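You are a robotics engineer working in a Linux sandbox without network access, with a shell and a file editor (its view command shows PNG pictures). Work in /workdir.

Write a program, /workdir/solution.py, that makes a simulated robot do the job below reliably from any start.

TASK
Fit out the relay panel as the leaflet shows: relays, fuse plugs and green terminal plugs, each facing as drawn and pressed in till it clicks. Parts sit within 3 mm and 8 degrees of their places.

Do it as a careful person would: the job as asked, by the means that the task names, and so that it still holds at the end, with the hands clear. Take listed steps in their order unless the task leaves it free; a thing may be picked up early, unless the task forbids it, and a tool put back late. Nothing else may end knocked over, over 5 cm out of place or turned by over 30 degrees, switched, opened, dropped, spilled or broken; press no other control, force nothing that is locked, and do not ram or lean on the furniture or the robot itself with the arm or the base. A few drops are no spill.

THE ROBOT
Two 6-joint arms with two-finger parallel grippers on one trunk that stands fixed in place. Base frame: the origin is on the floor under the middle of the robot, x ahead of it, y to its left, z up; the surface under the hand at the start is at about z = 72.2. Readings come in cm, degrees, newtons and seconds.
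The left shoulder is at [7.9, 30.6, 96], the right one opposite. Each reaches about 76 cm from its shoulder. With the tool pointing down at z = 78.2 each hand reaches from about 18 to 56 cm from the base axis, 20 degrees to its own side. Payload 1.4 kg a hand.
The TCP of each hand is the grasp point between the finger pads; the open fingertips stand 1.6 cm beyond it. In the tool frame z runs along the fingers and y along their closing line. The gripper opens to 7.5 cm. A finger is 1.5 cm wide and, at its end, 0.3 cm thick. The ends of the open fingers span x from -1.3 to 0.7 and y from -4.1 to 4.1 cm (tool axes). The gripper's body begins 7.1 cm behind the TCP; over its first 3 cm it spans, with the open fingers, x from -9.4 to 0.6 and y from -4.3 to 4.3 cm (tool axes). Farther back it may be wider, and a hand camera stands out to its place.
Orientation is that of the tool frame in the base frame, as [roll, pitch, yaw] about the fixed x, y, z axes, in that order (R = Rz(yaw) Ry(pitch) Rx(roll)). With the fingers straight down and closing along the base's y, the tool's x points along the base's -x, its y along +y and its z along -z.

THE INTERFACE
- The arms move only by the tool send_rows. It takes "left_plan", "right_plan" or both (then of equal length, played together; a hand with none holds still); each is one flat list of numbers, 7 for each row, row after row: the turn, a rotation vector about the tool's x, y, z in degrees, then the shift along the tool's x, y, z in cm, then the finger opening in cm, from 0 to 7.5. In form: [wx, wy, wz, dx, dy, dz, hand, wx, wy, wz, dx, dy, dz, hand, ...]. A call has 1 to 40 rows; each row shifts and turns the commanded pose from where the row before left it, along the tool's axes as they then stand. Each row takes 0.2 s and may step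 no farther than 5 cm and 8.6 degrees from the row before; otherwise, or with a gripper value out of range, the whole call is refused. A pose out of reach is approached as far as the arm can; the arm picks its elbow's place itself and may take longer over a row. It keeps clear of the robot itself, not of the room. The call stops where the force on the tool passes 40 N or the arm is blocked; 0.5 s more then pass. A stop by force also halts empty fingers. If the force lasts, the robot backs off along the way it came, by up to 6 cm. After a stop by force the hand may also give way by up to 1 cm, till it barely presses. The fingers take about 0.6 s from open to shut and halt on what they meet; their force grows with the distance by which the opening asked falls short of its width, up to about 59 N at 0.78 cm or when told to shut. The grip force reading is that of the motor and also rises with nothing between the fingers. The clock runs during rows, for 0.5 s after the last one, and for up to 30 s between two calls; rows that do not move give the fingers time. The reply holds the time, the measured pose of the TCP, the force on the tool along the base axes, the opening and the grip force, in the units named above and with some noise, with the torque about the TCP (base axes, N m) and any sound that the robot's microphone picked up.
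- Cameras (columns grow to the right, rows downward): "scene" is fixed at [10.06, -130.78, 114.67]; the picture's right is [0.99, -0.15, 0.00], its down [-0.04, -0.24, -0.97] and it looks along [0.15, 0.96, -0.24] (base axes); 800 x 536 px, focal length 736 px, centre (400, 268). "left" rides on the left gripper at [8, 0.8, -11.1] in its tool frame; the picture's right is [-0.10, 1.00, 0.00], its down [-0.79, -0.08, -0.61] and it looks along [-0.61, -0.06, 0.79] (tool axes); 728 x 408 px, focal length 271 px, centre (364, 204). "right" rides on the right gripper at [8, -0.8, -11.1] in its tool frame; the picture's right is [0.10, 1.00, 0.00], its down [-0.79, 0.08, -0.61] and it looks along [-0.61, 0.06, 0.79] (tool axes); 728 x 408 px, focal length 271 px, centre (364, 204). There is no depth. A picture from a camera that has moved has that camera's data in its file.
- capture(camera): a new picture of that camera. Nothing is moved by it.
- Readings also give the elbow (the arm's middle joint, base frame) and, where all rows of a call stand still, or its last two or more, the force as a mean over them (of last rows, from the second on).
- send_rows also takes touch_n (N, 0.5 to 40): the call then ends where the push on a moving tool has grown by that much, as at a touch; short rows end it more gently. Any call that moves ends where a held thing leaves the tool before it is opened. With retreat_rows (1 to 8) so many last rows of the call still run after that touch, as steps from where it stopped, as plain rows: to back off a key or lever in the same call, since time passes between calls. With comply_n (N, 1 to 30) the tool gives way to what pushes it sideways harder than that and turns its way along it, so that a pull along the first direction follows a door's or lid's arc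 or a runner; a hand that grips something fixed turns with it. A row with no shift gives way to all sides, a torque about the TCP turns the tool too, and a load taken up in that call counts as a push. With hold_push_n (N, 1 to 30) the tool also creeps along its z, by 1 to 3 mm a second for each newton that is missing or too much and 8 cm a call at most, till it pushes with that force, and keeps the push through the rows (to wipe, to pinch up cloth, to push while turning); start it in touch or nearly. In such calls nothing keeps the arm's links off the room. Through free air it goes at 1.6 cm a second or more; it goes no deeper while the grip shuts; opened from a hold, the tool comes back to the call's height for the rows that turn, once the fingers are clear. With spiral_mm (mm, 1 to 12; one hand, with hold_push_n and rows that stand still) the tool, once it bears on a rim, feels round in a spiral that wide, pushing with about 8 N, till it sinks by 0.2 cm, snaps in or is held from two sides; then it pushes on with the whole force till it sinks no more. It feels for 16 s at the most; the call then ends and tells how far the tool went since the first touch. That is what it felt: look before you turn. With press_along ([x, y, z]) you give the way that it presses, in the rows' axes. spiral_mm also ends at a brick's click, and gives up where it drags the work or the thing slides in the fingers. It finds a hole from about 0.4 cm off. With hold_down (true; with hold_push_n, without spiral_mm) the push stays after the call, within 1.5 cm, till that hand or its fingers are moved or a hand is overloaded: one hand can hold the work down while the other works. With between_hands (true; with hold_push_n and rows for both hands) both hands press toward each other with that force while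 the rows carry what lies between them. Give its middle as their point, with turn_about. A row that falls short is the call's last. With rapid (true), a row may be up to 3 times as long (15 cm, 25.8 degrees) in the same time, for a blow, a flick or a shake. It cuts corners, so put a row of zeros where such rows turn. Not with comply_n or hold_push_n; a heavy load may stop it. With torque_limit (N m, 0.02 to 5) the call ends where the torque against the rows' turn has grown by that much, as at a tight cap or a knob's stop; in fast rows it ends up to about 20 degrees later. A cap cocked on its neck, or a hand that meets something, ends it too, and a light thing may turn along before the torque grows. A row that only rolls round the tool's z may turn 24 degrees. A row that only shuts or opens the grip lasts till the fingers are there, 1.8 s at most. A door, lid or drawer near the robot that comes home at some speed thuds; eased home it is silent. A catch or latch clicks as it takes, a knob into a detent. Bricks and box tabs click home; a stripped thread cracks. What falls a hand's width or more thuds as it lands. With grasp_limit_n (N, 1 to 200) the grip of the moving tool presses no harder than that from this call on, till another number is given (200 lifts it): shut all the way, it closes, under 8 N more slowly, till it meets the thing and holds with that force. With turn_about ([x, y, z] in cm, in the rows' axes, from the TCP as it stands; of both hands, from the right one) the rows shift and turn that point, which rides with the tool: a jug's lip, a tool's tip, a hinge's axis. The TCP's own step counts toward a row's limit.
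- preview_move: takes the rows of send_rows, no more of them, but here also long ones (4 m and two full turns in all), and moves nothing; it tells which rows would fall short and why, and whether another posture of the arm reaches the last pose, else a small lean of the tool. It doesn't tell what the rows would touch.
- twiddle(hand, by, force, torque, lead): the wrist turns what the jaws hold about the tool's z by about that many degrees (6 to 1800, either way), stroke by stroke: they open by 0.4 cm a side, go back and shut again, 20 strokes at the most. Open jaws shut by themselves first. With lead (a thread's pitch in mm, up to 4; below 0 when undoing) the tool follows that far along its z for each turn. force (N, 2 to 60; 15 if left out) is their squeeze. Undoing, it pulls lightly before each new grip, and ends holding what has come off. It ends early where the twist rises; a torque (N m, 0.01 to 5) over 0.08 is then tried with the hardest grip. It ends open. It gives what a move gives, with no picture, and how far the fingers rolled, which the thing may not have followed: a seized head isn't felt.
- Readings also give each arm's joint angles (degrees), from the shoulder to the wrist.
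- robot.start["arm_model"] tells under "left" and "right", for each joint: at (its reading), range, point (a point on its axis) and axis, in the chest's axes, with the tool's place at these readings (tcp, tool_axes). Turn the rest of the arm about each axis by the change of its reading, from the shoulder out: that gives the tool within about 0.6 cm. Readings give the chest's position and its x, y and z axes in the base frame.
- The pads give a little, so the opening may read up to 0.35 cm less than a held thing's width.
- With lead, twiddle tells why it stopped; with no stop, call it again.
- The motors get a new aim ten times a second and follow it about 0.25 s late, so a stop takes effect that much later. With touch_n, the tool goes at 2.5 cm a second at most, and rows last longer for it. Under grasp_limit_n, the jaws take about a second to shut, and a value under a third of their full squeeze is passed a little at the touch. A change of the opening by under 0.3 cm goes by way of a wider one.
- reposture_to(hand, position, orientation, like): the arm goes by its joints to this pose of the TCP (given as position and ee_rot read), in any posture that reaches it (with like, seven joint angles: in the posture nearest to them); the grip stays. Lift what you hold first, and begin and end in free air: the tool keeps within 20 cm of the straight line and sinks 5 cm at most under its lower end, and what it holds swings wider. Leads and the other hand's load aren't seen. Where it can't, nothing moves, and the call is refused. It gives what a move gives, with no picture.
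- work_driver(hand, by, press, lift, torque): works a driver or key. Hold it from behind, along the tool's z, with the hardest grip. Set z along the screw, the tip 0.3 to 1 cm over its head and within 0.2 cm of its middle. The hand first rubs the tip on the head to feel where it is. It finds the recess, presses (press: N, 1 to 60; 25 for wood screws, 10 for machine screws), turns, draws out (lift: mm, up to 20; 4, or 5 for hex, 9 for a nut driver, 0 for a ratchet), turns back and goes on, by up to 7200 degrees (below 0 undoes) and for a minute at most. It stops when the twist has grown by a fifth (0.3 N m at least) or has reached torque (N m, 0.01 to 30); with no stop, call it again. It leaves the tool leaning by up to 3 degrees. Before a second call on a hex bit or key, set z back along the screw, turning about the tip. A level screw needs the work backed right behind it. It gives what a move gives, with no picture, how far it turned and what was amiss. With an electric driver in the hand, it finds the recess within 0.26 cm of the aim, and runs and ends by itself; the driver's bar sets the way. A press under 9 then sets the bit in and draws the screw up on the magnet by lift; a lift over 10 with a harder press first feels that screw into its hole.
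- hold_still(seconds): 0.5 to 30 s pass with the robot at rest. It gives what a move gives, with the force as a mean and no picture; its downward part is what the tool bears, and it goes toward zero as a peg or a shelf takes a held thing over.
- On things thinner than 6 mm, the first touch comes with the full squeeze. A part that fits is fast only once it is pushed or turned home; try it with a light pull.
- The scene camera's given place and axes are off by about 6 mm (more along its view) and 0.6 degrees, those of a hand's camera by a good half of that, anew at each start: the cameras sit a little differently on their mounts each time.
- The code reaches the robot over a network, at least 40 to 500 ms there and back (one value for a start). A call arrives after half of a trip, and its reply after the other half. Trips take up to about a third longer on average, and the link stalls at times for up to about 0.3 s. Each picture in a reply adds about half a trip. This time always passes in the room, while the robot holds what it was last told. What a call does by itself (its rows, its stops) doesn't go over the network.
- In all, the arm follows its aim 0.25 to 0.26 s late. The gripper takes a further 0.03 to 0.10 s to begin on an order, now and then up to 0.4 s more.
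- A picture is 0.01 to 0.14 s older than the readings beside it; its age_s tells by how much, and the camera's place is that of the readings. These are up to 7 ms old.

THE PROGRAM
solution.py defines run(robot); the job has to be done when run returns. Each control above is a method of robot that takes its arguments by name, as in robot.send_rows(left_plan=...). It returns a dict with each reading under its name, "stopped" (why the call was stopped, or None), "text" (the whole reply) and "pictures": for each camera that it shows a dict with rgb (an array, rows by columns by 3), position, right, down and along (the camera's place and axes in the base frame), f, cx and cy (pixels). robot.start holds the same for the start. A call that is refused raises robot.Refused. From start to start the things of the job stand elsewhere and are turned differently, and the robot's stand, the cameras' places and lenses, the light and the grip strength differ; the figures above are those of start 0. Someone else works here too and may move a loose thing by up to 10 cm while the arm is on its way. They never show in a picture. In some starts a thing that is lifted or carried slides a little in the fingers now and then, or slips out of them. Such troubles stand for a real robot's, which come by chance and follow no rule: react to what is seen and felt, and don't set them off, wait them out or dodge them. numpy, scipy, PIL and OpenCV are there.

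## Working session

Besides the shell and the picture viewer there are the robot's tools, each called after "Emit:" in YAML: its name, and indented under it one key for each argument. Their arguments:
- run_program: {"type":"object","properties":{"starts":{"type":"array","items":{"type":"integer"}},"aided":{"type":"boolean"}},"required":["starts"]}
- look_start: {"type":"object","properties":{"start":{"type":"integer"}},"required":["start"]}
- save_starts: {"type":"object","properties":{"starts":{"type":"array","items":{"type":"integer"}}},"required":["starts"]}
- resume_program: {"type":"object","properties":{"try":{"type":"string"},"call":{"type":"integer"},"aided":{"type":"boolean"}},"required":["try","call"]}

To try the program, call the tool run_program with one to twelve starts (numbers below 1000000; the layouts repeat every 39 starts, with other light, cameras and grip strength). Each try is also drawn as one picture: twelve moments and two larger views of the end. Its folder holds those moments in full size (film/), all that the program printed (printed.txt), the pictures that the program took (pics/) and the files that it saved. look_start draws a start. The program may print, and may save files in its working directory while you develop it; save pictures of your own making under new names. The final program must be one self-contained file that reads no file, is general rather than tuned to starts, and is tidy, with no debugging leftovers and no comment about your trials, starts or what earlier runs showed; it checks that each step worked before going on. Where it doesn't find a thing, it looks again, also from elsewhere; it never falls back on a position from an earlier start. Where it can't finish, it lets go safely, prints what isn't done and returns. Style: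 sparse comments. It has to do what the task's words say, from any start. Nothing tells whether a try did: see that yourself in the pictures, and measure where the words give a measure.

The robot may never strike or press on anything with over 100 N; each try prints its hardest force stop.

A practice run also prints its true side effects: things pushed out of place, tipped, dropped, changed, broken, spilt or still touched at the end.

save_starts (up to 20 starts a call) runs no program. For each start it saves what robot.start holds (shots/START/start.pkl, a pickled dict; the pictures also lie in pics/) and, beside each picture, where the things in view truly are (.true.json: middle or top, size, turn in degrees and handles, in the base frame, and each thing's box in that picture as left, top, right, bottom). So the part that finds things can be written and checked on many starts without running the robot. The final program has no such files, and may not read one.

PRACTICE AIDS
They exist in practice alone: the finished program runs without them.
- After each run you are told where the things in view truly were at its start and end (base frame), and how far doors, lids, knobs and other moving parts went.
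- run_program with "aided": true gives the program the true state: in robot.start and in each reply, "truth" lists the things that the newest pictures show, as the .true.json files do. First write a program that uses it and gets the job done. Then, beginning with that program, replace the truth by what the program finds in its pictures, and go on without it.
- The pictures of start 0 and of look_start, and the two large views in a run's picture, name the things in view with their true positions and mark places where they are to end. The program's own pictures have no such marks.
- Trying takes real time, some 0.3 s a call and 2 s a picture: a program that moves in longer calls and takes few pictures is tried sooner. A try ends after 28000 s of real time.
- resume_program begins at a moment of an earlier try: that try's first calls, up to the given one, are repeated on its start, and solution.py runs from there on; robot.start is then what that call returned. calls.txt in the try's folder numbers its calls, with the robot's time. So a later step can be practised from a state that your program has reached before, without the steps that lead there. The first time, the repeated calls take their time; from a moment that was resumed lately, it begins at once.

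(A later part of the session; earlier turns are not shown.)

```bash
cd /workdir && cat src/e_calib.py src/f_arm.py src/g_space.py
```

```text
# ---------------------------------------------------------------- what the readings really mean

class ArmModel:
    """Turns motor readings into the true tool pose and back."""

    # Per joint: offset, sag under load, slack taken up by load, slack taken up by motion; then shoulder and flange.
    SPREAD = np.r_[np.radians([2.5] * 6 + [0.01, 0.2, 0.3, 0.5, 0.5, 0.01] + [0.01, 0.01, 0.01, 0.15, 0.15, 0.01]
                              + [0.25, 0.05, 0.05, 0.1, 0.2, 0.2]), [0.5] * 3, np.radians([0.3] * 3), [0.08] * 3]

    def __init__(self, shoulder):
        self.shoulder = np.asarray(shoulder, float)
        self.errors = np.zeros(len(self.SPREAD))

    @staticmethod
    def causes(q, slack):
        load = gravity_torque(q)
        return np.stack([np.ones_like(q), load, np.tanh(load / 0.1), slack * np.ones_like(q)], -2)

    def joint_error(self, q, slack):
        return (self.causes(q, slack) * self.errors[:24].reshape(4, 6)).sum(-2)

    def tool(self, q, slack=0):
        T = nudged(forward(q + self.joint_error(q, slack)), self.errors[27:])
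        return shifted(T, self.shoulder + self.errors[24:27])

    def link_angles(self, T):
        return inverse(shifted(T, -self.shoulder - self.errors[24:27]) @ inv(nudged(np.eye(4), self.errors[27:])))

    def rough_joints(self, T):
        return self.link_angles(T) - self.joint_error(np.radians([0, 45, -10, 50, 0, 0]), 0)

    def joints(self, T, slack=0):
        return self.link_angles(T) - self.joint_error(np.nan_to_num(self.rough_joints(T)), slack)

    def sensitivity(self, q, slack, mount):
        """Twist of the camera for each error, and the covariance of what no error explains."""
        links = q + self.joint_error(q, slack)
        camera = nudged(forward(links), self.errors[27:]) @ mount
        J = jacobian(links, camera)
        by_joint = (J[..., None, :] * self.causes(q, slack)[..., None, :, :]).reshape(q.shape[:-1] + (6, 24))
        rest = np.zeros(q.shape[:-1] + (6, 9))
        rest[..., 3:, :3] = np.swapaxes(camera[..., :3, :3], -1, -2)
        rest[..., :3, 3:6] = rest[..., 3:, 6:] = mount[:3, :3].T
        rest[..., 3:, 3:6] = (np.cross(np.eye(3), mount[:3, 3]) @ mount[:3, :3]).T
        wobble = J * np.radians([0.1, 0.06, 0.06, 0.12, 0.15, 0.15])
        noise = wobble @ np.swapaxes(wobble, -1, -2) + np.linalg.inv(stiffness(0.1, 0.04))
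        return np.concatenate([by_joint, rest], -1), noise


class Calibration:
    """The errors of both arms and the place of the panel, from all views of the panel."""

    def __init__(self, models):
        self.models, self.views = models, [[] for _ in models]
        self.place = None
        self.prior = np.diag(np.r_[np.tile(ArmModel.SPREAD, 2), 100, 100, 1000] ** -2)
        self.covariance = np.linalg.inv(self.prior)

    @property
    def panel(self):
        return flat_pose(self.place)

    def linearise(self, model, q, slack, mount):
        camera = model.tool(q, slack) @ mount
        by_arm, noise = model.sensitivity(q, slack, mount)
        size, R = by_arm.shape[-1], camera[..., :3, :3]
        J = np.zeros(q.shape[:-1] + (6, len(self.prior)))
        J[..., self.models.index(model) * size:][..., :size] = by_arm
        J[..., 3:, -3], J[..., 3:, -2] = -R[..., 0, :], -R[..., 1, :]
        swing = np.cross(Z, camera[..., :3, 3] - self.panel[:3, 3])
        J[..., -1] = -np.radians(np.concatenate([R[..., 2, :], (swing[..., None, :] @ R)[..., 0, :]], -1))
        return inv(self.panel) @ camera, J, noise

    def expect(self, model, q, slack, mount):
        """The camera in the panel's frame, and the covariance of that guess."""
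        camera, J, noise = self.linearise(model, q, slack, mount)
        return camera, J @ self.covariance @ J.T + noise

    def add(self, model, q, slack, mount, camera, information):
        if self.place is None:
            self.place = self.place_from(model.tool(q, slack) @ mount @ inv(camera))
        spread = np.linalg.inv(information + stiffness(20, 20))
        self.views[self.models.index(model)].append([q, slack, mount, camera, spread])
        for _ in range(5 if min(map(len, self.views)) < 6 else 2):
            self.improve()

    @staticmethod
    def place_from(T):
        return np.r_[T[:2, 3], np.degrees(np.arctan2(T[1, 0], T[0, 0]))]

    def move_panel(self, T):
        before, self.place = self.panel, self.place_from(T)
        for view in sum(self.views, []):
            view[3] = inv(self.panel) @ before @ view[3]
            view[4] = view[4] + np.linalg.inv(stiffness(0.4, 0.3))

    def improve(self):
        H = self.prior.copy()
        g = -H @ np.r_[self.models[0].errors, self.models[1].errors, 0, 0, 0]
        for model, views in zip(self.models, self.views):
            if not views:
                continue
            q, slack, mounts, seen, spread = map(np.array, zip(*views))
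            camera, J, noise = self.linearise(model, q, slack, mounts[-1])
            miss, W = twist_between(camera, seen), np.linalg.inv(noise + spread)
            if len(views) > 3:
                W = W / np.sqrt(1 + np.einsum("ni,nij,nj->n", miss, W, miss) / 12)[:, None, None]
            weighted = (W @ J).reshape(-1, len(g))
            H += J.reshape(-1, len(g)).T @ weighted
            g += miss.ravel() @ weighted
        self.covariance = np.linalg.inv(H)
        step = self.covariance @ g
        for model, part in zip(self.models, step[:-3].reshape(2, -1)):
            model.errors += part
        self.place += step[-3:]
# ---------------------------------------------------------------- driving an arm

class Trouble(Exception):
    """A step did not work; the caller looks again and tries anew."""


def friction(q):
    """How far each joint trails its command."""
    load = np.abs(gravity_torque(q))
    return np.radians([0.22, 0.2, 0.2, 0.6, 0.63, 0.6] + load * [0, 0.12, 0.1, 0.15, 0.15, 0])


class Arm:
    def __init__(self, robot, name):
        self.robot, self.name, self.side = robot, name, SIDES[name]
        self.model = ArmModel(np.round(robot.start["chest position"], 1) + (6, 30 * self.side, 0))
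        self.mount = nominal_mount(self.side)
        self.q, self.slack = np.zeros(6), np.zeros(6)
        self.read(robot.start)
        self.aim, self.grip = self.q.copy(), min(self.opening, 7.5)
        self.extra_lag = np.zeros((2, 6))
        self.held = None

    @property
    def tool(self):
        return self.model.tool(self.q, self.slack)

    def read(self, reply):
        R = Rotation.from_euler("xyz", reply[self.name + "_ee_rot"], degrees=True).as_matrix()
        q = inverse(pose(R, np.array(reply[self.name + "_position"]) - self.model.shoulder))
        a = reply[self.name + "_joint angles"]
        coarse = np.radians([-self.side * a[0], a[1], a[3] - 90, a[4], self.side * (a[5] - 90), -self.side * a[6]])
        if not np.abs(q - coarse).max() < 0.03:
            q = coarse
        self.slack = np.clip(self.slack + np.degrees(q - self.q) / 0.25, -1, 1)
        self.q, self.opening = q, reply[self.name + "_width"]
        self.force = np.array(reply.get(self.name + "_mean force", reply[self.name + "_force"]))

    def rows(self, aims):
        """Plan rows that lead the command through these joint angles."""
        rows = []
        for a, b in zip([self.aim, *aims], aims):
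            for count in range(1, 200):
                T = forward(np.linspace(a, b, count + 1))
                steps = twist_between(T[:-1], T[1:])
                if length(steps[:, 3:]).max() < 4.5 and length(steps[:, :3]).max() < 0.145:
                    break
            rows += [[*np.degrees(step[:3]), *step[3:], self.grip] for step in steps]
        return np.array(rows)

    def send(self, aims, still=0, **options):
        """Plays the command through these joint angles; tells whether it got to the end."""
        rows = self.rows([*aims, *[aims[-1]] * still])
        self.aim = np.array(aims[-1])
        for k in range(0, len(rows), 40):
            self.reply = self.robot.send_rows(**{self.name + "_plan": rows[k:k + 40].ravel().tolist()}, **options)
            self.read(self.reply)
            if self.reply["stopped"] or "out of reach" in self.reply["text"]:
                self.aim = self.q.copy()
                return False
        return True

    def lag(self, q, direction):
        return direction * friction(q) + np.where(direction > 0, *self.extra_lag)

    def follow(self, path, still=1, **options):
        """Leads the joints through these angles, commanding as far ahead as their friction needs."""
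        aims, last, lag = [], self.q, self.aim - self.q
        for q in path:
            moving = np.abs(q - last) > 1e-4
            lag = np.where(moving, self.lag(q, np.sign(q - last)), lag)
            aims.append(np.clip(q + lag, LOWER - 0.02, UPPER + 0.02))
            last = q
        return self.send(aims, still, **options)

    def line(self, T, step=1.0):
        """Joint angles along the straight way to a tool pose."""
        start = self.tool
        twist = twist_between(start, T)
        count = int(max(length(twist[3:]) / step, length(twist[:3]) / 0.08)) + 1
        poses = nudged(start, np.linspace(0, twist, count + 1))
        path = self.model.joints(poses, self.slack)
        if leeway(path[1:]).min() < -1:
            raise Trouble("out of reach")
        slack = np.clip(self.slack + np.degrees(path - path[0]) / 0.12, -1, 1)
        return self.model.joints(poses, slack)[1:]

    def set_grip(self, width, rows=2):
        self.grip = float(np.clip(width, 0, 7.5))
        self.send([self.aim] * rows)

    def repose(self, q):
        """An absolute move, after which the command is known exactly."""
        T = shifted(forward(q), self.model.shoulder)
        angles = Rotation.from_matrix(T[:3, :3]).as_euler("xyz", degrees=True)
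        try:
            self.read(self.robot.reposture_to(hand=self.name, position=T[:3, 3].tolist(), orientation=angles.tolist()))
            self.aim = q if np.abs(q - self.q).max() < 0.1 else self.q.copy()
            self.send([self.aim])
        except self.robot.Refused:
            self.follow([q])

    def go(self, T, step=1.0):
        path, before = self.line(T, step), self.q
        if not self.follow(path):
            raise Trouble("the arm was stopped")
        last_step = path[-1] - (path[-2] if len(path) > 1 else before)
        direction = np.sign(last_step)
        surprise = self.aim - self.q - self.lag(self.q, direction)
        steady = (direction * (self.q - before) > 0.004) & (np.abs(last_step) < 0.05)
        for row, sign in zip(self.extra_lag, (1, -1)):
            row += 0.35 * surprise.clip(-0.006, 0.006) * (steady & (direction == sign))

    def settle(self, T, point=(0, 0, 0), tolerance=(0.08, 0.08, 0.12), axes=np.eye(3), tries=6):
        """Edges the tool toward a pose till a point on it is within tolerance along the given axes."""
        for _ in range(tries):
            miss = (apply(T, point) - apply(self.tool, point)) @ axes
            if length(miss / tolerance) < 1 and angle_between(T, self.tool) < 0.8:
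                return True
            error = self.line(T, 99)[-1] - self.q
            lever = length(jacobian(self.q, forward(self.q) @ pose(p=point))[3:].T)
            effect = np.abs(error) * np.maximum(lever, 6)
            lag, wanted = self.aim - self.q, self.lag(self.q, np.sign(error))
            lag = np.where(lag / wanted > 0.75, lag, wanted)
            if not self.send([np.where(effect > max(0.025, 0.2 * effect.max()), self.q + error + lag, self.aim)], 1):
                raise Trouble("the arm was stopped")
        return False
# ---------------------------------------------------------------- keeping clear

class Obstacles:
    """Boxes, each given as (pose, [low corner, high corner])."""

    def __init__(self, items):
        self.poses = np.array([T @ pose(p=np.mean(bounds, 0)) for T, bounds in items])
        self.halves = np.array([np.ptp(bounds, axis=0) / 2 for _, bounds in items])

    def distances(self, points, which=slice(None)):
        excess = np.abs(apply(inv(self.poses[which]), points)) - self.halves[which, None]
        return length(np.maximum(excess, 0)) + np.minimum(excess.max(-1), 0)

    def gap(self, balls, enough=4.0):
        middle = balls[:, :3].mean(0)
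        reach = (length(balls[:, :3] - middle) + balls[:, 3]).max() + enough
        near = self.distances(middle[None])[:, 0] < reach
        return (self.distances(balls[:, :3], near) - balls[:, 3]).min(initial=enough)


def balls_at(points, radius):
    return np.c_[points, np.broadcast_to(radius, len(points))]


def moved(T, balls):
    return np.c_[apply(T, balls[:, :3]), balls[:, 3]]


def finger_points():
    points = []
    for z in (1.6, 1.1, 0.6, 0, -0.7, -1.5, -2.4, -3.4, -4.4):
        back, thickness = -0.55 - 0.92 * (1.6 - z), np.interp(-z, (-1.6, 1.3, 5.1), (0.25, 0.75, 2.3))
        points.append(grid(np.linspace(back, 0.65, int((0.65 - back) / (0.75 - 0.12 * z)) + 2), (0, thickness), (z,)))
    points = np.vstack(points)
    return balls_at(points, 0.05 * (1.6 - points[:, 2]))


FINGER = finger_points()
WRIST = np.vstack([
    balls_at(grid((-7, -4.4, -1.8), (-3.6, -1.2, 1.2, 3.6), (-8.5,)), 2), balls_at(grid((-4.4,), (0,), (-12, -15)), 3.8),
    balls_at(np.linspace((0, 0, -14), (7, 0, -13), 5), 1.2)])
LINK_BALLS = [(4, (0, 0, 3.5)), (4, (0, 0, 0)), (3, (3, 0, 2)), (3, (0, 0, 0)), (2, (18, 0, 6)), (2, (12, 0, 6)),
              (2, (6, 0, 5)), (2, (0, 0, 0))]


def hand_balls(arm, width):
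    finger = FINGER + (0, width / 2, 0, 0)
    rack = balls_at(grid(np.linspace(-8.6, -0.1, 6), np.linspace(-1, 1, 6) * (width / 2 + 1.6), (-6.1,)), 1.2)
    camera = balls_at(apply(arm.mount, [(0, 0, -1.0)]), 2.1)
    return np.vstack([finger, finger * (1, -1, 1, 1), rack, WRIST, camera])


def link_balls(arm, T):
    F = link_frames(np.nan_to_num(arm.model.link_angles(T)))
    return balls_at([apply(F[k], point) + arm.model.shoulder for k, point in LINK_BALLS], 4.3)


def gap_between(a, b):
    return (length(a[:, None, :3] - b[:, :3]) - a[:, None, 3] - b[:, 3]).min()


def clearance(arm, T, width, obstacles, held=None):
    hand = moved(T, hand_balls(arm, width))
    groups = [hand[:2 * len(FINGER)], hand[2 * len(FINGER):], link_balls(arm, T)]
    if held is not None:
        groups.append(moved(T @ held.T, balls_at(grid(*np.linspace(*held.kind.bounds, 3).T), 0)))
    return min(map(obstacles.gap, groups))


def arm_boxes(arm):
    boxes = [(arm.tool, [(-9.6, -6.2, -11), (1, 6.2, 4 if arm.held else 1.6)]), (arm.tool, [(-8, -3.5, -18), (10.5, 3.5, -9.5)])]
    return boxes + [(pose(p=ball[:3]), [(-3.8,) * 3, (3.8,) * 3]) for ball in link_balls(arm, arm.tool)]


def find_way(arm, goal, obstacles, margin=1.8):
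    """Joint angles to pass on the way to a tool pose, or None."""
    ends = [arm.tool, goal]
    needs = [min(clearance(arm, T, arm.grip, obstacles, arm.held), margin) - 0.15 for T in ends]
    first, last = arm.q, arm.model.joints(goal)

    def free(a, b):
        poses = arm.model.tool(np.linspace(a, b, int((np.abs(b - a) * (55, 55, 45, 30, 25, 14)).max() / 1.6) + 2))
        for T in poses[np.argsort(np.arange(len(poses)) % 5, kind="stable")]:
            need = min(margin, *[n + 0.25 * max(length(T[:3, 3] - E[:3, 3]) - 2, 0) for n, E in zip(needs, ends)])
            if clearance(arm, T, arm.grip, obstacles, arm.held) < need:
                return False
        return True

    def raised(T, height):
        for share in (0, 0.3, 0.7, -0.3):
            q = arm.model.joints(shifted(T, height * (Z + share * unit((arm.model.shoulder - T[:3, 3]) * (1, 1, 0)))))
            if leeway(q) > 1:
                return [q]
        return []

    if leeway(last) < 0:
        return None
    random = np.random.default_rng(0)
    for attempt in range(50):
        height = (0, 2.5, 5, 9, 14)[attempt % 5]
        stops = [first, *raised(ends[0], height), *raised(ends[1], height), last] if height else [first, last]
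        if attempt >= 5:
            detour = (first + last) / 2 + random.normal((0, -0.3, 0.1, 0, 0, 0), 0.1 + 0.008 * attempt)
            stops.insert(len(stops) // 2, detour.clip(LOWER + 0.1, UPPER - 0.1))
        if all(free(a, b) for a, b in zip(stops, stops[1:])):
            return stops[1:]
    return None
```

```bash
cd /workdir && cat src/h_world.py src/i_plan.py
```

```text
# ---------------------------------------------------------------- the bench and what is on it

class Seat:
    def __init__(self, name, colour, kind, place):
        self.name, self.colour, self.kind, self.T = name, colour, kind, pose(p=place)
        self.filled = self.done = False


def leaflet_steps():
    relays = [Seat(f"K{k + 1}", colour, RELAY, (x, 4, 3.37))
              for k, (x, colour) in enumerate(zip(SOCKET_X, ("orange", "blue", "blue", "orange", "purple")))]
    fuses = [Seat("F1", "red", FUSE, (-9.2, -4.2, 3.05)), Seat("F2", "yellow", FUSE, (-5.4, -4.2, 3.05))]
    plugs = [Seat(f"X{k + 1}", "green", PLUGS[ways], (x, -4.5, 2.99))
             for k, (x, ways) in enumerate(((-0.6, 3), (3.7, 5), (8.3, 4)))]
    return [relays, fuses, plugs]


class Loose:
    """A loose part: its colour, where it was seen, and how it lies once it has been examined."""

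    def __init__(self, colour, place):
        self.colour, self.place = colour, place
        self.weight, self.votes, self.tries, self.guess = 0.0, 0, 0, None

    @property
    def box(self):
        if self.guess:
            return self.guess.T, self.guess.kind.bounds
        half = np.array([2, 2, 2.4 if KINDS[self.colour][0] is RELAY else 1.6])
        return pose(p=self.place), [-half, half]


SHEET = pose(turn(X, 63.2))
SHEET_SWATCHES = [
    ("light", apply(SHEET, grid(np.linspace(-20, 20, 11), (0.8,), (0,))), 1),
    ("light", apply(SHEET, grid((-20.2, 20.2), (4, 8, 12, 17, 22), (0,))), 1),
    ("mat", apply(SHEET, grid(np.linspace(-18, 18, 5), (3, 10, 20), (0,))), -1),
    ("mat", grid(np.linspace(-20, 20, 11), (-1.2,), (0,)), 1.5),
    ("mat", apply(SHEET, grid((-22.5, 22.5), (0, 3, 6), (0,))), 0.7)]
CHART_ORIGIN, CHART_STEP = np.array([14.0, -62.0]), 0.4
CHART = grid(np.arange(170), np.arange(310)).reshape(170, 310, 2) * CHART_STEP + CHART_ORIGIN


def chart(pictures, colour, height):
    """The table from above: how much of this colour the pictures show at a height."""
    points = np.dstack([CHART, np.full(CHART.shape[:2], TABLE + height)])
    total, weights = 0, 1e-9
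    for picture in pictures:
        uv, rays = picture.project(points), points - picture.camera[:3, 3]
        weight = sample(picture.clear * (1.05 - picture.share("dark")), uv) * (rays[..., 2] / length(rays) ** 2) ** 4
        total, weights = total + weight * sample(picture.share(colour), uv), weights + weight
    return total / weights


class Bench:
    def __init__(self, robot):
        self.robot = robot
        self.arms = [Arm(robot, name) for name in SIDES]
        self.calibration = Calibration([arm.model for arm in self.arms])
        self.steps = leaflet_steps()
        self.seats = sum(self.steps, [])
        self.loose, self.strips, self.sheet, self.bare = [], [], None, None
        self.cleared = []
        self.random = np.random.default_rng(1)

    def other(self, arm):
        return self.arms[arm is self.arms[0]]

    def obstacles(self, arm=None, without=None):
        """All that is in the way, with the other arm if an arm is named."""
        items = [(pose(p=TABLE * Z), [(-200, -200, -20), (200, 200, 0)]),
                 (pose(p=self.arms[0].model.shoulder * (1, 0, 1)), [(-30, -45, -11), (8.5, 45, -6.5)])]
        items += self.strips + [part.box for part in self.loose if part is not without]
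        if self.sheet is not None:
            items.append((self.sheet @ SHEET, [(-21.5, -0.3, -25), (21.5, 30.2, 0.4)]))
        if self.calibration.place is not None:
            panel = self.calibration.panel
            items += [(panel, [b[0] * (1, 1, 0), b[1]]) for b in PANEL.boxes if b[1, 2] - b[0, 2] > 0.05]
            items += [(panel @ seat.T, seat.kind.bounds) for seat in self.seats if seat.filled and seat is not without]
        return Obstacles(items + (arm_boxes(self.other(arm)) if arm else []))

    def travel(self, arm, goal, obstacles=None):
        way = find_way(arm, goal, obstacles or self.obstacles(arm))
        if way is None:
            raise Trouble("no free way")
        before = way[-2] if len(way) > 1 else arm.q
        ease = min(0.5, 0.03 / (np.abs(way[-1] - before).max() + 1e-9))
        if not arm.follow([*way[:-1], way[-1] + ease * (before - way[-1]), way[-1]]):
            raise Trouble("the arm was stopped")

    def park(self, arm):
        goal = pose(turn(Z, 15 * arm.side) @ DOWN, (27, 41 * arm.side, TABLE + 25))
        if length(goal[:3, 3] - arm.tool[:3, 3]) > 6:
            self.travel(arm, goal)
            arm.repose(arm.q)

    def snap(self, arm):
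        data = self.robot.capture(camera=arm.name)["pictures"][arm.name]
        picture = Picture(data, arm.tool @ arm.mount, arm.mount, arm.opening)
        picture.arm, picture.q, picture.slack, picture.panel = arm, arm.q, arm.slack, None
        return picture

    def without_parts(self, picture):
        """The picture with held and fitted parts masked."""
        picture = picture.copy()
        for arm in self.arms:
            if arm.held:
                picture.hide(apply(arm.tool @ arm.held.T, grid(*arm.held.kind.bounds.T)))
        for seat in self.seats:
            if seat.filled:
                picture.hide(apply(self.calibration.panel @ seat.T, seat.kind.corners[0] * 1.1))
        return picture

    def measure_panel(self, picture, search=False):
        """Finds the panel in a picture and learns from it; picture.panel is then the panel as that arm has it."""
        arm, calibration = picture.arm, self.calibration
        state = arm.model, picture.q, picture.slack, arm.mount
        picture.camera = arm.model.tool(picture.q, picture.slack) @ arm.mount
        view, known = self.without_parts(picture), len(calibration.views[self.arms.index(arm)])
        found = False
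        if known:
            expected, spread = calibration.expect(*state)
            for radii in ((7, 5, 3, 2, 2), (16, 12, 9, 6, 4, 3, 2, 2)):
                camera, information, count, share = track_panel(view, expected, expected, np.linalg.inv(spread) / 4, radii)
                found = count >= 90 and share > 0.58
                if found or count < 90:
                    break
        if search and not found:
            camera, information, count, share = search_panel(view)
            found = count >= 220 and share > 0.64
            if found and known > 4:
                calibration.move_panel(picture.camera @ inv(camera))
        if found:
            calibration.add(*state, camera, information)
            picture.camera = arm.model.tool(picture.q, picture.slack) @ arm.mount
            picture.panel = picture.camera @ inv(camera)
        return found

    def look(self, arm, search=False):
        picture = self.snap(arm)
        self.measure_panel(picture, search)
        return picture

    def viewpoint(self, arm, target, distance, preference, margin=2.0, lean=12):
        """A free tool pose that shows the target, cheapest by preference(joint angles, lines of sight)."""
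        yaw, pitch, roll = self.random.uniform((-180, -45, -lean), (180, 25, lean), (900, 3)).T
        R = turn(Z, yaw) @ DOWN @ turn(X, roll) @ turn(Y, pitch)
        sight = arm.mount[:3, :3] @ unit(np.array([0, -0.36, 1]))
        obstacles = self.obstacles(arm)
        for extra in (0, 3, 7, 12):
            poses = pose(R, target - R @ (arm.mount[:3, 3] + sight * (distance + extra)))
            q = arm.model.rough_joints(poses)
            usable = np.flatnonzero((leeway(q) > 8) & (R[:, 2] @ sight < -0.4))
            for k in usable[np.argsort(preference(q[usable], R[usable] @ sight))][:60]:
                line = np.linspace(apply(poses[k], arm.mount[:3, 3]), target, 12)[:8]
                if clearance(arm, poses[k], arm.grip, obstacles, arm.held) > margin and obstacles.gap(balls_at(line, 1.5)) > 0:
                    return poses[k]
        raise Trouble("nowhere to look from")

    def overview(self, arm):
        pictures = []
        for x, y, z, yaw, pitch in ((25, 36, 25, -10, 0), (26, 10, 25, -20, 0), (40, 16, 26, 10, -12),
                                    (44, 40, 25, 25, -12), (46, 32, 23, -80, -12), (27, 41, 25, 15, 0)):
            T = pose(turn(Z, yaw * arm.side) @ DOWN @ turn(Y, pitch), (x, y * arm.side, TABLE + z))
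            if arm.follow([arm.model.joints(T).clip(LOWER + 0.05, UPPER - 0.05)], still=2):
                pictures.append(self.snap(arm))
        return pictures

    def calibrate(self, arm, pictures):
        """Views the panel in postures that differ as much as they can."""
        views = self.calibration.views[self.arms.index(arm)]

        def novelty(q, sight):
            seen = np.array([view[0] for view in views] or [arm.q])
            return 2 * np.maximum(sight[:, 2] + 0.75, 0) - length((q[:, None] - seen) * (1, 1, 1, 1, 1.5, 0.6)).min(1)

        for distance in (32, 30, 28, 26, 24, 24, 30, 27):
            if len(views) < 7:
                margin = 2.5 if len(views) > 2 else 3.9
                self.travel(arm, self.viewpoint(arm, apply(self.calibration.panel, 2 * Z), distance, novelty, margin, 25))
                pictures.append(self.look(arm, search=True))
        if len(views) < 3:
            raise Trouble("the panel is not seen well enough")
        for picture in pictures:
            if picture.arm is arm and picture.panel is None:
                self.measure_panel(picture)

    def survey(self):
        """Looks over the whole table from both hands."""
        first = self.bare is None
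        pictures = []
        for arm in self.arms:
            own = self.overview(arm)
            pictures += own
            if first:
                arm.mount = fit_mount(own, arm.side)
            for picture in own:
                picture.mask_hand(arm.mount)
            if first or not any([self.measure_panel(picture) for picture in own]):
                any(self.measure_panel(picture, search=True) for picture in own[1:] + own[:1])
        if self.calibration.place is None:
            raise Trouble("the panel is not found")
        if first:
            self.find_sheet(pictures)
            for arm in self.arms:
                self.calibrate(arm, pictures)
                self.park(arm)
        self.find_sheet(pictures)
        self.find_strips(pictures)
        self.bare = chart(pictures, "mat", 0) > 0.5
        self.loose = []
        for picture in sorted(pictures, key=lambda picture: picture.camera[2, 2]):
            self.note_parts(picture)

    def find_sheet(self, pictures):
        for picture in pictures:
            picture.camera = picture.arm.model.tool(picture.q, picture.slack) @ picture.arm.mount

        def score(placings):
            return sum(likeness(picture, SHEET_SWATCHES, placings) for picture in pictures)

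        placings = flat_pose(grid(np.arange(40, 95, 1.5), np.arange(-30, 31, 4), np.arange(-120, -59, 6)))
        self.sheet, _ = climb(score, placings[score(placings).argmax()], (0, 0, 0.05, 2, 1, 0))

    def find_strips(self, pictures):
        mask = cv2.morphologyEx((chart(pictures, "pink", 1.4) > 0.4).astype(np.uint8), cv2.MORPH_CLOSE, np.ones((3, 3)))
        self.strips = []
        for outline in cv2.findContours(mask, cv2.RETR_EXTERNAL, cv2.CHAIN_APPROX_NONE)[0]:
            if cv2.contourArea(outline) * CHART_STEP ** 2 > 20:
                (x, y), (a, b), yaw = cv2.minAreaRect(CHART[outline[:, 0, 1], outline[:, 0, 0]].astype(np.float32))
                self.strips.append((flat_pose((x, y, yaw)), [(-a / 2, -b / 2, 0), (a / 2, b / 2, 1.4)]))

    def on_bench(self, place):
        if not (16 < place[0] < 80 and abs(place[1]) < 62):
            return False
        x, y, _ = apply(inv(self.sheet), place)
        u, v, _ = apply(inv(self.calibration.panel), place)
        return (abs(x) > 21 or y < 0) and (abs(u) > 12 or abs(v) > 8)

    def note_parts(self, picture, known=None):
        """Brings the list of loose parts up to date with a picture."""
        picture = self.without_parts(picture)
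        if known:
            picture.hide(apply(known.guess.T, known.guess.kind.corners.reshape(-1, 3)))
        for colour in KINDS:
            parts = [part for part in self.loose if part.colour == colour and part is not known]
            for place in filter(self.on_bench, spot_parts(picture, colour)):
                part = min(parts, key=lambda part: length((part.place - place)[:2]), default=None)
                if part is None or length((part.place - place)[:2]) > 3:
                    part = Loose(colour, place)
                    self.loose.append(part)
                else:
                    parts.remove(part)
                ray = place - picture.camera[:3, 3]
                whole = picture.sees(place + grid((-2, 2), (-2, 2), (0,))).all()
                weight = (ray[2] / length(ray) ** 2) ** 4 * (1 if whole else 0.02)
                part.weight, part.votes = part.weight + weight, min(part.votes + 1, 4)
                if part.guess is None:
                    part.place = part.place + (place - part.place) * weight / part.weight
            for part in parts:
                spots = part.place + grid((-0.6, 0.6), (-0.6, 0.6), (0,))
                if picture.sees(spots).all() and sample(picture.share("mat"), picture.project(spots)).min() > 0.6:
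                    part.votes -= 4 if length(part.place - picture.camera[:3, 3]) < 30 else 2
        self.loose = [part for part in self.loose if part.votes > 0]

    def free_spots(self, without=None):
        """Places on the bare mat with room around them, and how much room."""
        bare = self.bare.copy()
        for place in self.cleared:
            bare |= length(CHART - place[:2]) < 3.5
        room = cv2.distanceTransform(np.pad(bare, 1).astype(np.uint8), cv2.DIST_L2, 3)[1:-1:7, 1:-1:7].ravel() * CHART_STEP
        spots = balls_at(CHART[::7, ::7].reshape(-1, 2), TABLE + 0.5)
        room = np.minimum(room, self.obstacles(without=without).distances(spots)[1:].min(0))
        keep = (room > 3.5) & (spots[:, 0] > 22) & (spots[:, 0] < 58) & (np.abs(spots[:, 1]) < 45)
        return spots[keep], room[keep]
# ---------------------------------------------------------------- choosing grasps

PAD = np.array([-0.1, 0, 0.8])
FINGER_END = np.array([[-0.55, 0, 1.6], [0.6, 0, 1.6], [-2, 0, 0]])
TILTS = (0, -12, 12, -22, 22, -31, 31, -38, -44, -50)
# How far down the body the fingers reach to plug a part in, and how far up those that hand it over.
HEAD_FLOOR = {RELAY: 1.1, FUSE: 0.7, **dict.fromkeys(PLUGS.values(), 0.5)}
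TAIL_CEILING = {RELAY: 1.9, FUSE: 1.3, **dict.fromkeys(PLUGS.values(), 0.75)}
NEVER = 1000.0


def grasp_pose(closing, up, tilt, over, floor):
    """The tool in a part's frame: pads over a point, finger ends at a level; a negative tilt lowers the camera."""
    approach = turn(closing, tilt) @ -up
    R = np.c_[np.cross(closing, approach), closing, approach]
    p = over - R @ PAD
    return pose(R, p + up * (floor - p @ up - (FINGER_END @ R.T @ up).min()))


def span(kind, G):
    return np.abs(G[:3, 1]) @ np.ptp(kind.bounds, axis=0)


def tilt_cost(degrees):
    return (degrees / 30) ** 2


def head_grasps(kind, floor, closings=(X, -X, Y, -Y)):
    return [grasp_pose(closing, Z, tilt, kind.centre, floor) for closing in closings for tilt in TILTS]


def tail_top(kind, G):
    """How far toward the head the fingers of a grasp cover a part."""
    points = apply(G, FINGER[FINGER[:, 2] > -1, :3] * (1, 0, 1))
    return points[(np.abs(points[:, :2]) < kind.size[:2] / 2 + 0.6).all(1), 2].max(initial=0)


def tail_grasps(kind, up):
    """Grasps from above, with their costs, that leave the head of a lying part free for the other hand."""
    if up[2] < -0.5:
        return [(grasp_pose(closing, up, 0, kind.centre, -TAIL_CEILING[kind]), 0) for closing in (X, -X, Y, -Y)]
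    floor = max(0.28 - np.abs(up) @ kind.size / 2, -0.8)
    grasps = [(grasp_pose(np.cross(Z, up), up, tilt, kind.centre, floor), 2 * tilt_cost(tilt)) for tilt in (0, -12, 12, -22)]
    return [(shifted(G, Z * (TAIL_CEILING[kind] - tail_top(kind, G))), cost) for G, cost in grasps]


def carry_grasps(guess):
    """Any grasp from above that will move a part, with its cost; skew ones turn it as they shut."""
    kind, up = guess.kind, guess.T[2, :3]
    levels = kind.corners[0] @ up
    floors = [max(levels.min() + 0.28, levels.max() - 2.4), levels.mean() - 0.1]
    grasps = []
    for axis, sign in product(np.eye(3), (1, -1)):
        slope = abs(axis @ up)
        if slope < 0.55:
            over = kind.bounds.mean(0) if axis[2] else kind.centre
            for skew, tilt, (rank, floor) in product((0, 18, -18, 34, -34), TILTS, enumerate(floors)):
                closing = turn(up, skew) @ unit(axis - up * (axis @ up)) * sign
                cost = tilt_cost(tilt) + abs(skew) / 6 + 2 * axis[2] + 1.5 * rank + 8 * slope
                grasps.append((grasp_pose(closing, up, tilt, over, floor), cost))
    return grasps


def rest_of(T):
    return int((RESTS[:, 2] @ T[2, :3]).argmax())


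def strain(arm, *poses):
    """The cost of being near a joint limit at any of these tool poses."""
    room = np.min([leeway(arm.model.rough_joints(T)) for T in poses], 0)
    return np.where(room > 2.5, 3 * np.maximum(1 - room / 22, 0) ** 2, NEVER)


class Planner:
    """Finds the cheapest way for a part to one of some seats: straight, by the other hand, or by the table."""

    def __init__(self, bench, kind, seats, part=None):
        self.bench, self.kind, self.part = bench, kind, part
        self.obstacles = bench.obstacles(without=part)
        self.goals = [(seat, seat.T @ flip) for seat in seats if seat.kind is kind for flip in symmetries(kind)]
        self.finishes, self.stages = {}, {}

    def crowding(self, arm, T, G, rise, spare=(2.2, 1.5, 1.0, 0.6)):
        """The cost of what is near the hand as it comes down to a pose, and the best opening for it."""
        best = NEVER, 0
        for extra in spare:
            opening = span(self.kind, G) + extra
            gap = min(clearance(arm, shifted(T, Z * h), opening, self.obstacles) for h in (0, rise / 2, rise))
            if gap > -0.12:
                best = min(best, (12 * max(0.18 - gap, 0) + 2.5 * max(1.5 - extra, 0), opening))
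            if gap > 0.18 or gap < -1:
                break
        return best

    def finish(self, arm, G):
        """Plugging in with this grasp: cost, seat, and the part's pose in the panel's frame."""
        key = arm.name, G.round(3).tobytes()
        if key not in self.finishes:
            options = [(NEVER, None, None)]
            tilt = np.degrees(np.arccos(np.clip(-G[2, 2], -1, 1)))
            if tilt < 58 and apply(G, FINGER_END)[:, 2].min() > 0.1:
                for seat, goal in self.goals:
                    T = self.bench.calibration.panel @ goal @ G
                    cost = strain(arm, shifted(T, -0.7 * Z), shifted(T, 3 * Z)) + 1.5 * tilt_cost(tilt)
                    if cost < NEVER:
                        options.append((cost + self.crowding(arm, T, G, 3, (1.5, 1.0, 0.6))[0], seat, goal))
            self.finishes[key] = min(options, key=lambda option: option[0])
        return self.finishes[key]

    def takeover(self, giver, G):
        """The cheapest grasp with which the other hand can take the part from this one and plug it in."""
        kind, taker = self.kind, self.bench.other(giver)
        theirs = moved(G, hand_balls(giver, span(kind, G) + 1))
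        options = []
        for closing in (X, -X, Y, -Y):
            crossed = abs(closing @ G[:3, 1]) < 0.5
            floor = tail_top(kind, G) - (np.clip(span(kind, G) - 1.85, -0.12, 0.6) if crossed else -0.25)
            floor = max(floor, HEAD_FLOOR[kind])
            if kind.size[2] - floor > 0.55 and abs(G[2, 1]) < 0.5:
                options += [(self.finish(taker, H)[0] + (2 if crossed else 3), H) for H in head_grasps(kind, floor, [closing])]
        for cost, H in sorted(options, key=lambda option: option[0]):
            if cost < NEVER:
                ours = moved(H, hand_balls(taker, span(kind, H) + 1.6))
                if min(gap_between(a[a[:, 3] > 0.15], b) for a, b in ((ours, theirs), (theirs, ours))) > 0.3:
                    return cost, H
        return NEVER, None

    def meeting(self, giver, G, H):
        """A pose of the part in the air where both hands can hold it, low over bare mat if possible."""
        taker, random = self.bench.other(giver), self.bench.random
        places = random.uniform((24, -18, TABLE + 8), (48, 18, TABLE + 22), (60000, 3))
        P = pose(Rotation.from_quat(random.normal(size=(len(places), 4))).as_matrix(), places)
        P = P[strain(giver, P @ G) < 1.2]
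        back = pose(p=-4 * Z)
        cost = strain(giver, P @ G, P @ G @ back) + strain(taker, P @ H, P @ H @ back)
        P, cost = P[cost < 3], cost[cost < 3]
        under = balls_at(P[:, :2, 3], TABLE + 0.5)
        cost += 0.1 * (P[:, 2, 3] - TABLE) - 0.25 * self.obstacles.distances(under)[1:].min(0).clip(0, 6)
        cost += 0.3 * np.maximum(29 - P[:, 0, 3], 0) + 1.5 * (P @ H @ taker.mount)[:, 2, 2]
        for T in P[np.argsort(cost)][:150]:
            hands = (giver, T @ G), (taker, T @ H)
            if all(clearance(arm, S @ step, 4.5, self.obstacles) > 2.2 for arm, S in hands for step in (np.eye(4), back)):
                bodies = [np.vstack([link_balls(arm, S), moved(S, hand_balls(arm, 4.5))]) for arm, S in hands]
                if min(gap_between(a[:len(LINK_BALLS)], b) for a, b in (bodies, bodies[::-1])) > 4:
                    return T
        raise Trouble("no room to change hands")

    def routes(self, rest):
        """Arms, grasps and costs that bring a part from this way of resting to its seat without putting it down."""
        routes = []
        for arm in self.bench.arms:
            if rest == 0:
                routes += [(arm, G, self.finish(arm, G)[0]) for G in head_grasps(self.kind, HEAD_FLOOR[self.kind])]
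            else:
                routes += [(arm, G, cost + self.takeover(arm, G)[0]) for G, cost in tail_grasps(self.kind, RESTS[rest, 2])]
        return [route for route in routes if route[2] < NEVER]

    def stage(self, rest):
        """Poses on free mat, what it costs to go on from each, and by which route."""
        if rest not in self.stages:
            spots, room = self.bench.free_spots(self.part)
            yaws = np.arange(0, 360, 15)
            places = np.repeat(spots, len(yaws), 0)
            P = resting(self.kind, np.tile(turn(Z, yaws) @ RESTS[rest], (len(spots), 1, 1)), places)
            routes = self.routes(rest)
            costs = np.array([cost + strain(arm, P @ G) for arm, G, cost in routes] + [14 + 0.3 * length(places[:, :2] - (30, 0))])
            cramped = np.repeat(0.5 * np.maximum(6.5 - room, 0), len(yaws))
            self.stages[rest] = P, costs.min(0) + cramped, [(routes + [None])[k] for k in costs.argmin(0)]
        return self.stages[rest]

    def put_down(self, arm, G, T):
        """The cheapest pose on the table for a part that is now at T, held with this grasp."""
        P, onward, routes = self.stage(rest_of(T))
        costs = onward + strain(arm, P @ G) + 0.02 * length(P[:, :3, 3] - T[:3, 3])
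        for k in np.argsort(costs + self.bench.random.uniform(0, 0.4, len(costs)))[:200:4]:
            steps = [(arm, G)] + ([routes[k][:2]] if routes[k] else [])
            if costs[k] < NEVER and all(self.lift_needed(a, P[k] @ S, S) < 0.8 for a, S in steps):
                return costs[k] + 3, shifted(P[k], Z * self.lift_needed(arm, P[k] @ G, G))
        return NEVER, None

    def lift_needed(self, arm, T, G):
        opening = span(self.kind, G) + 2
        lift = max(0.1 - clearance(arm, T, opening, self.obstacles), 0)
        return lift if lift == 0 or clearance(arm, shifted(T, Z * lift), opening, self.obstacles) > 0.05 else NEVER

    def pick(self, guess, shake=0.0):
        """The cheapest way to pick the part up: cost, arm, grasp and opening."""
        best = NEVER, None, None, 0
        rest, arms = rest_of(guess.T), self.bench.arms
        direct = self.routes(rest) if RESTS[rest, 2] @ guess.T[2, :3] > 0.9 else []
        carrying = [(arm, G, cost) for G, cost in carry_grasps(guess) for arm in arms]
        for options in (direct, carrying):
            least = 0 if options is direct else 3 + min([route[2] for route in direct], default=0)
            if least >= best[0]:
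                break
            costs = [cost + strain(arm, guess.T @ G, shifted(guess.T @ G, 3.5 * Z)) + shake * self.bench.random.random()
                     for arm, G, cost in options]
            for k in np.argsort(costs):
                arm, G, _ = options[k]
                if costs[k] + least >= best[0]:
                    break
                cost, opening = self.crowding(arm, guess.T @ G, G, 3.5)
                cost += costs[k]
                if options is carrying and cost + least < best[0]:
                    least = 3 + self.stage(rest)[1].min(initial=NEVER)
                    cost += self.put_down(arm, G, guess.T)[0]
                if cost < best[0]:
                    best = cost, arm, G, opening
        return best
```

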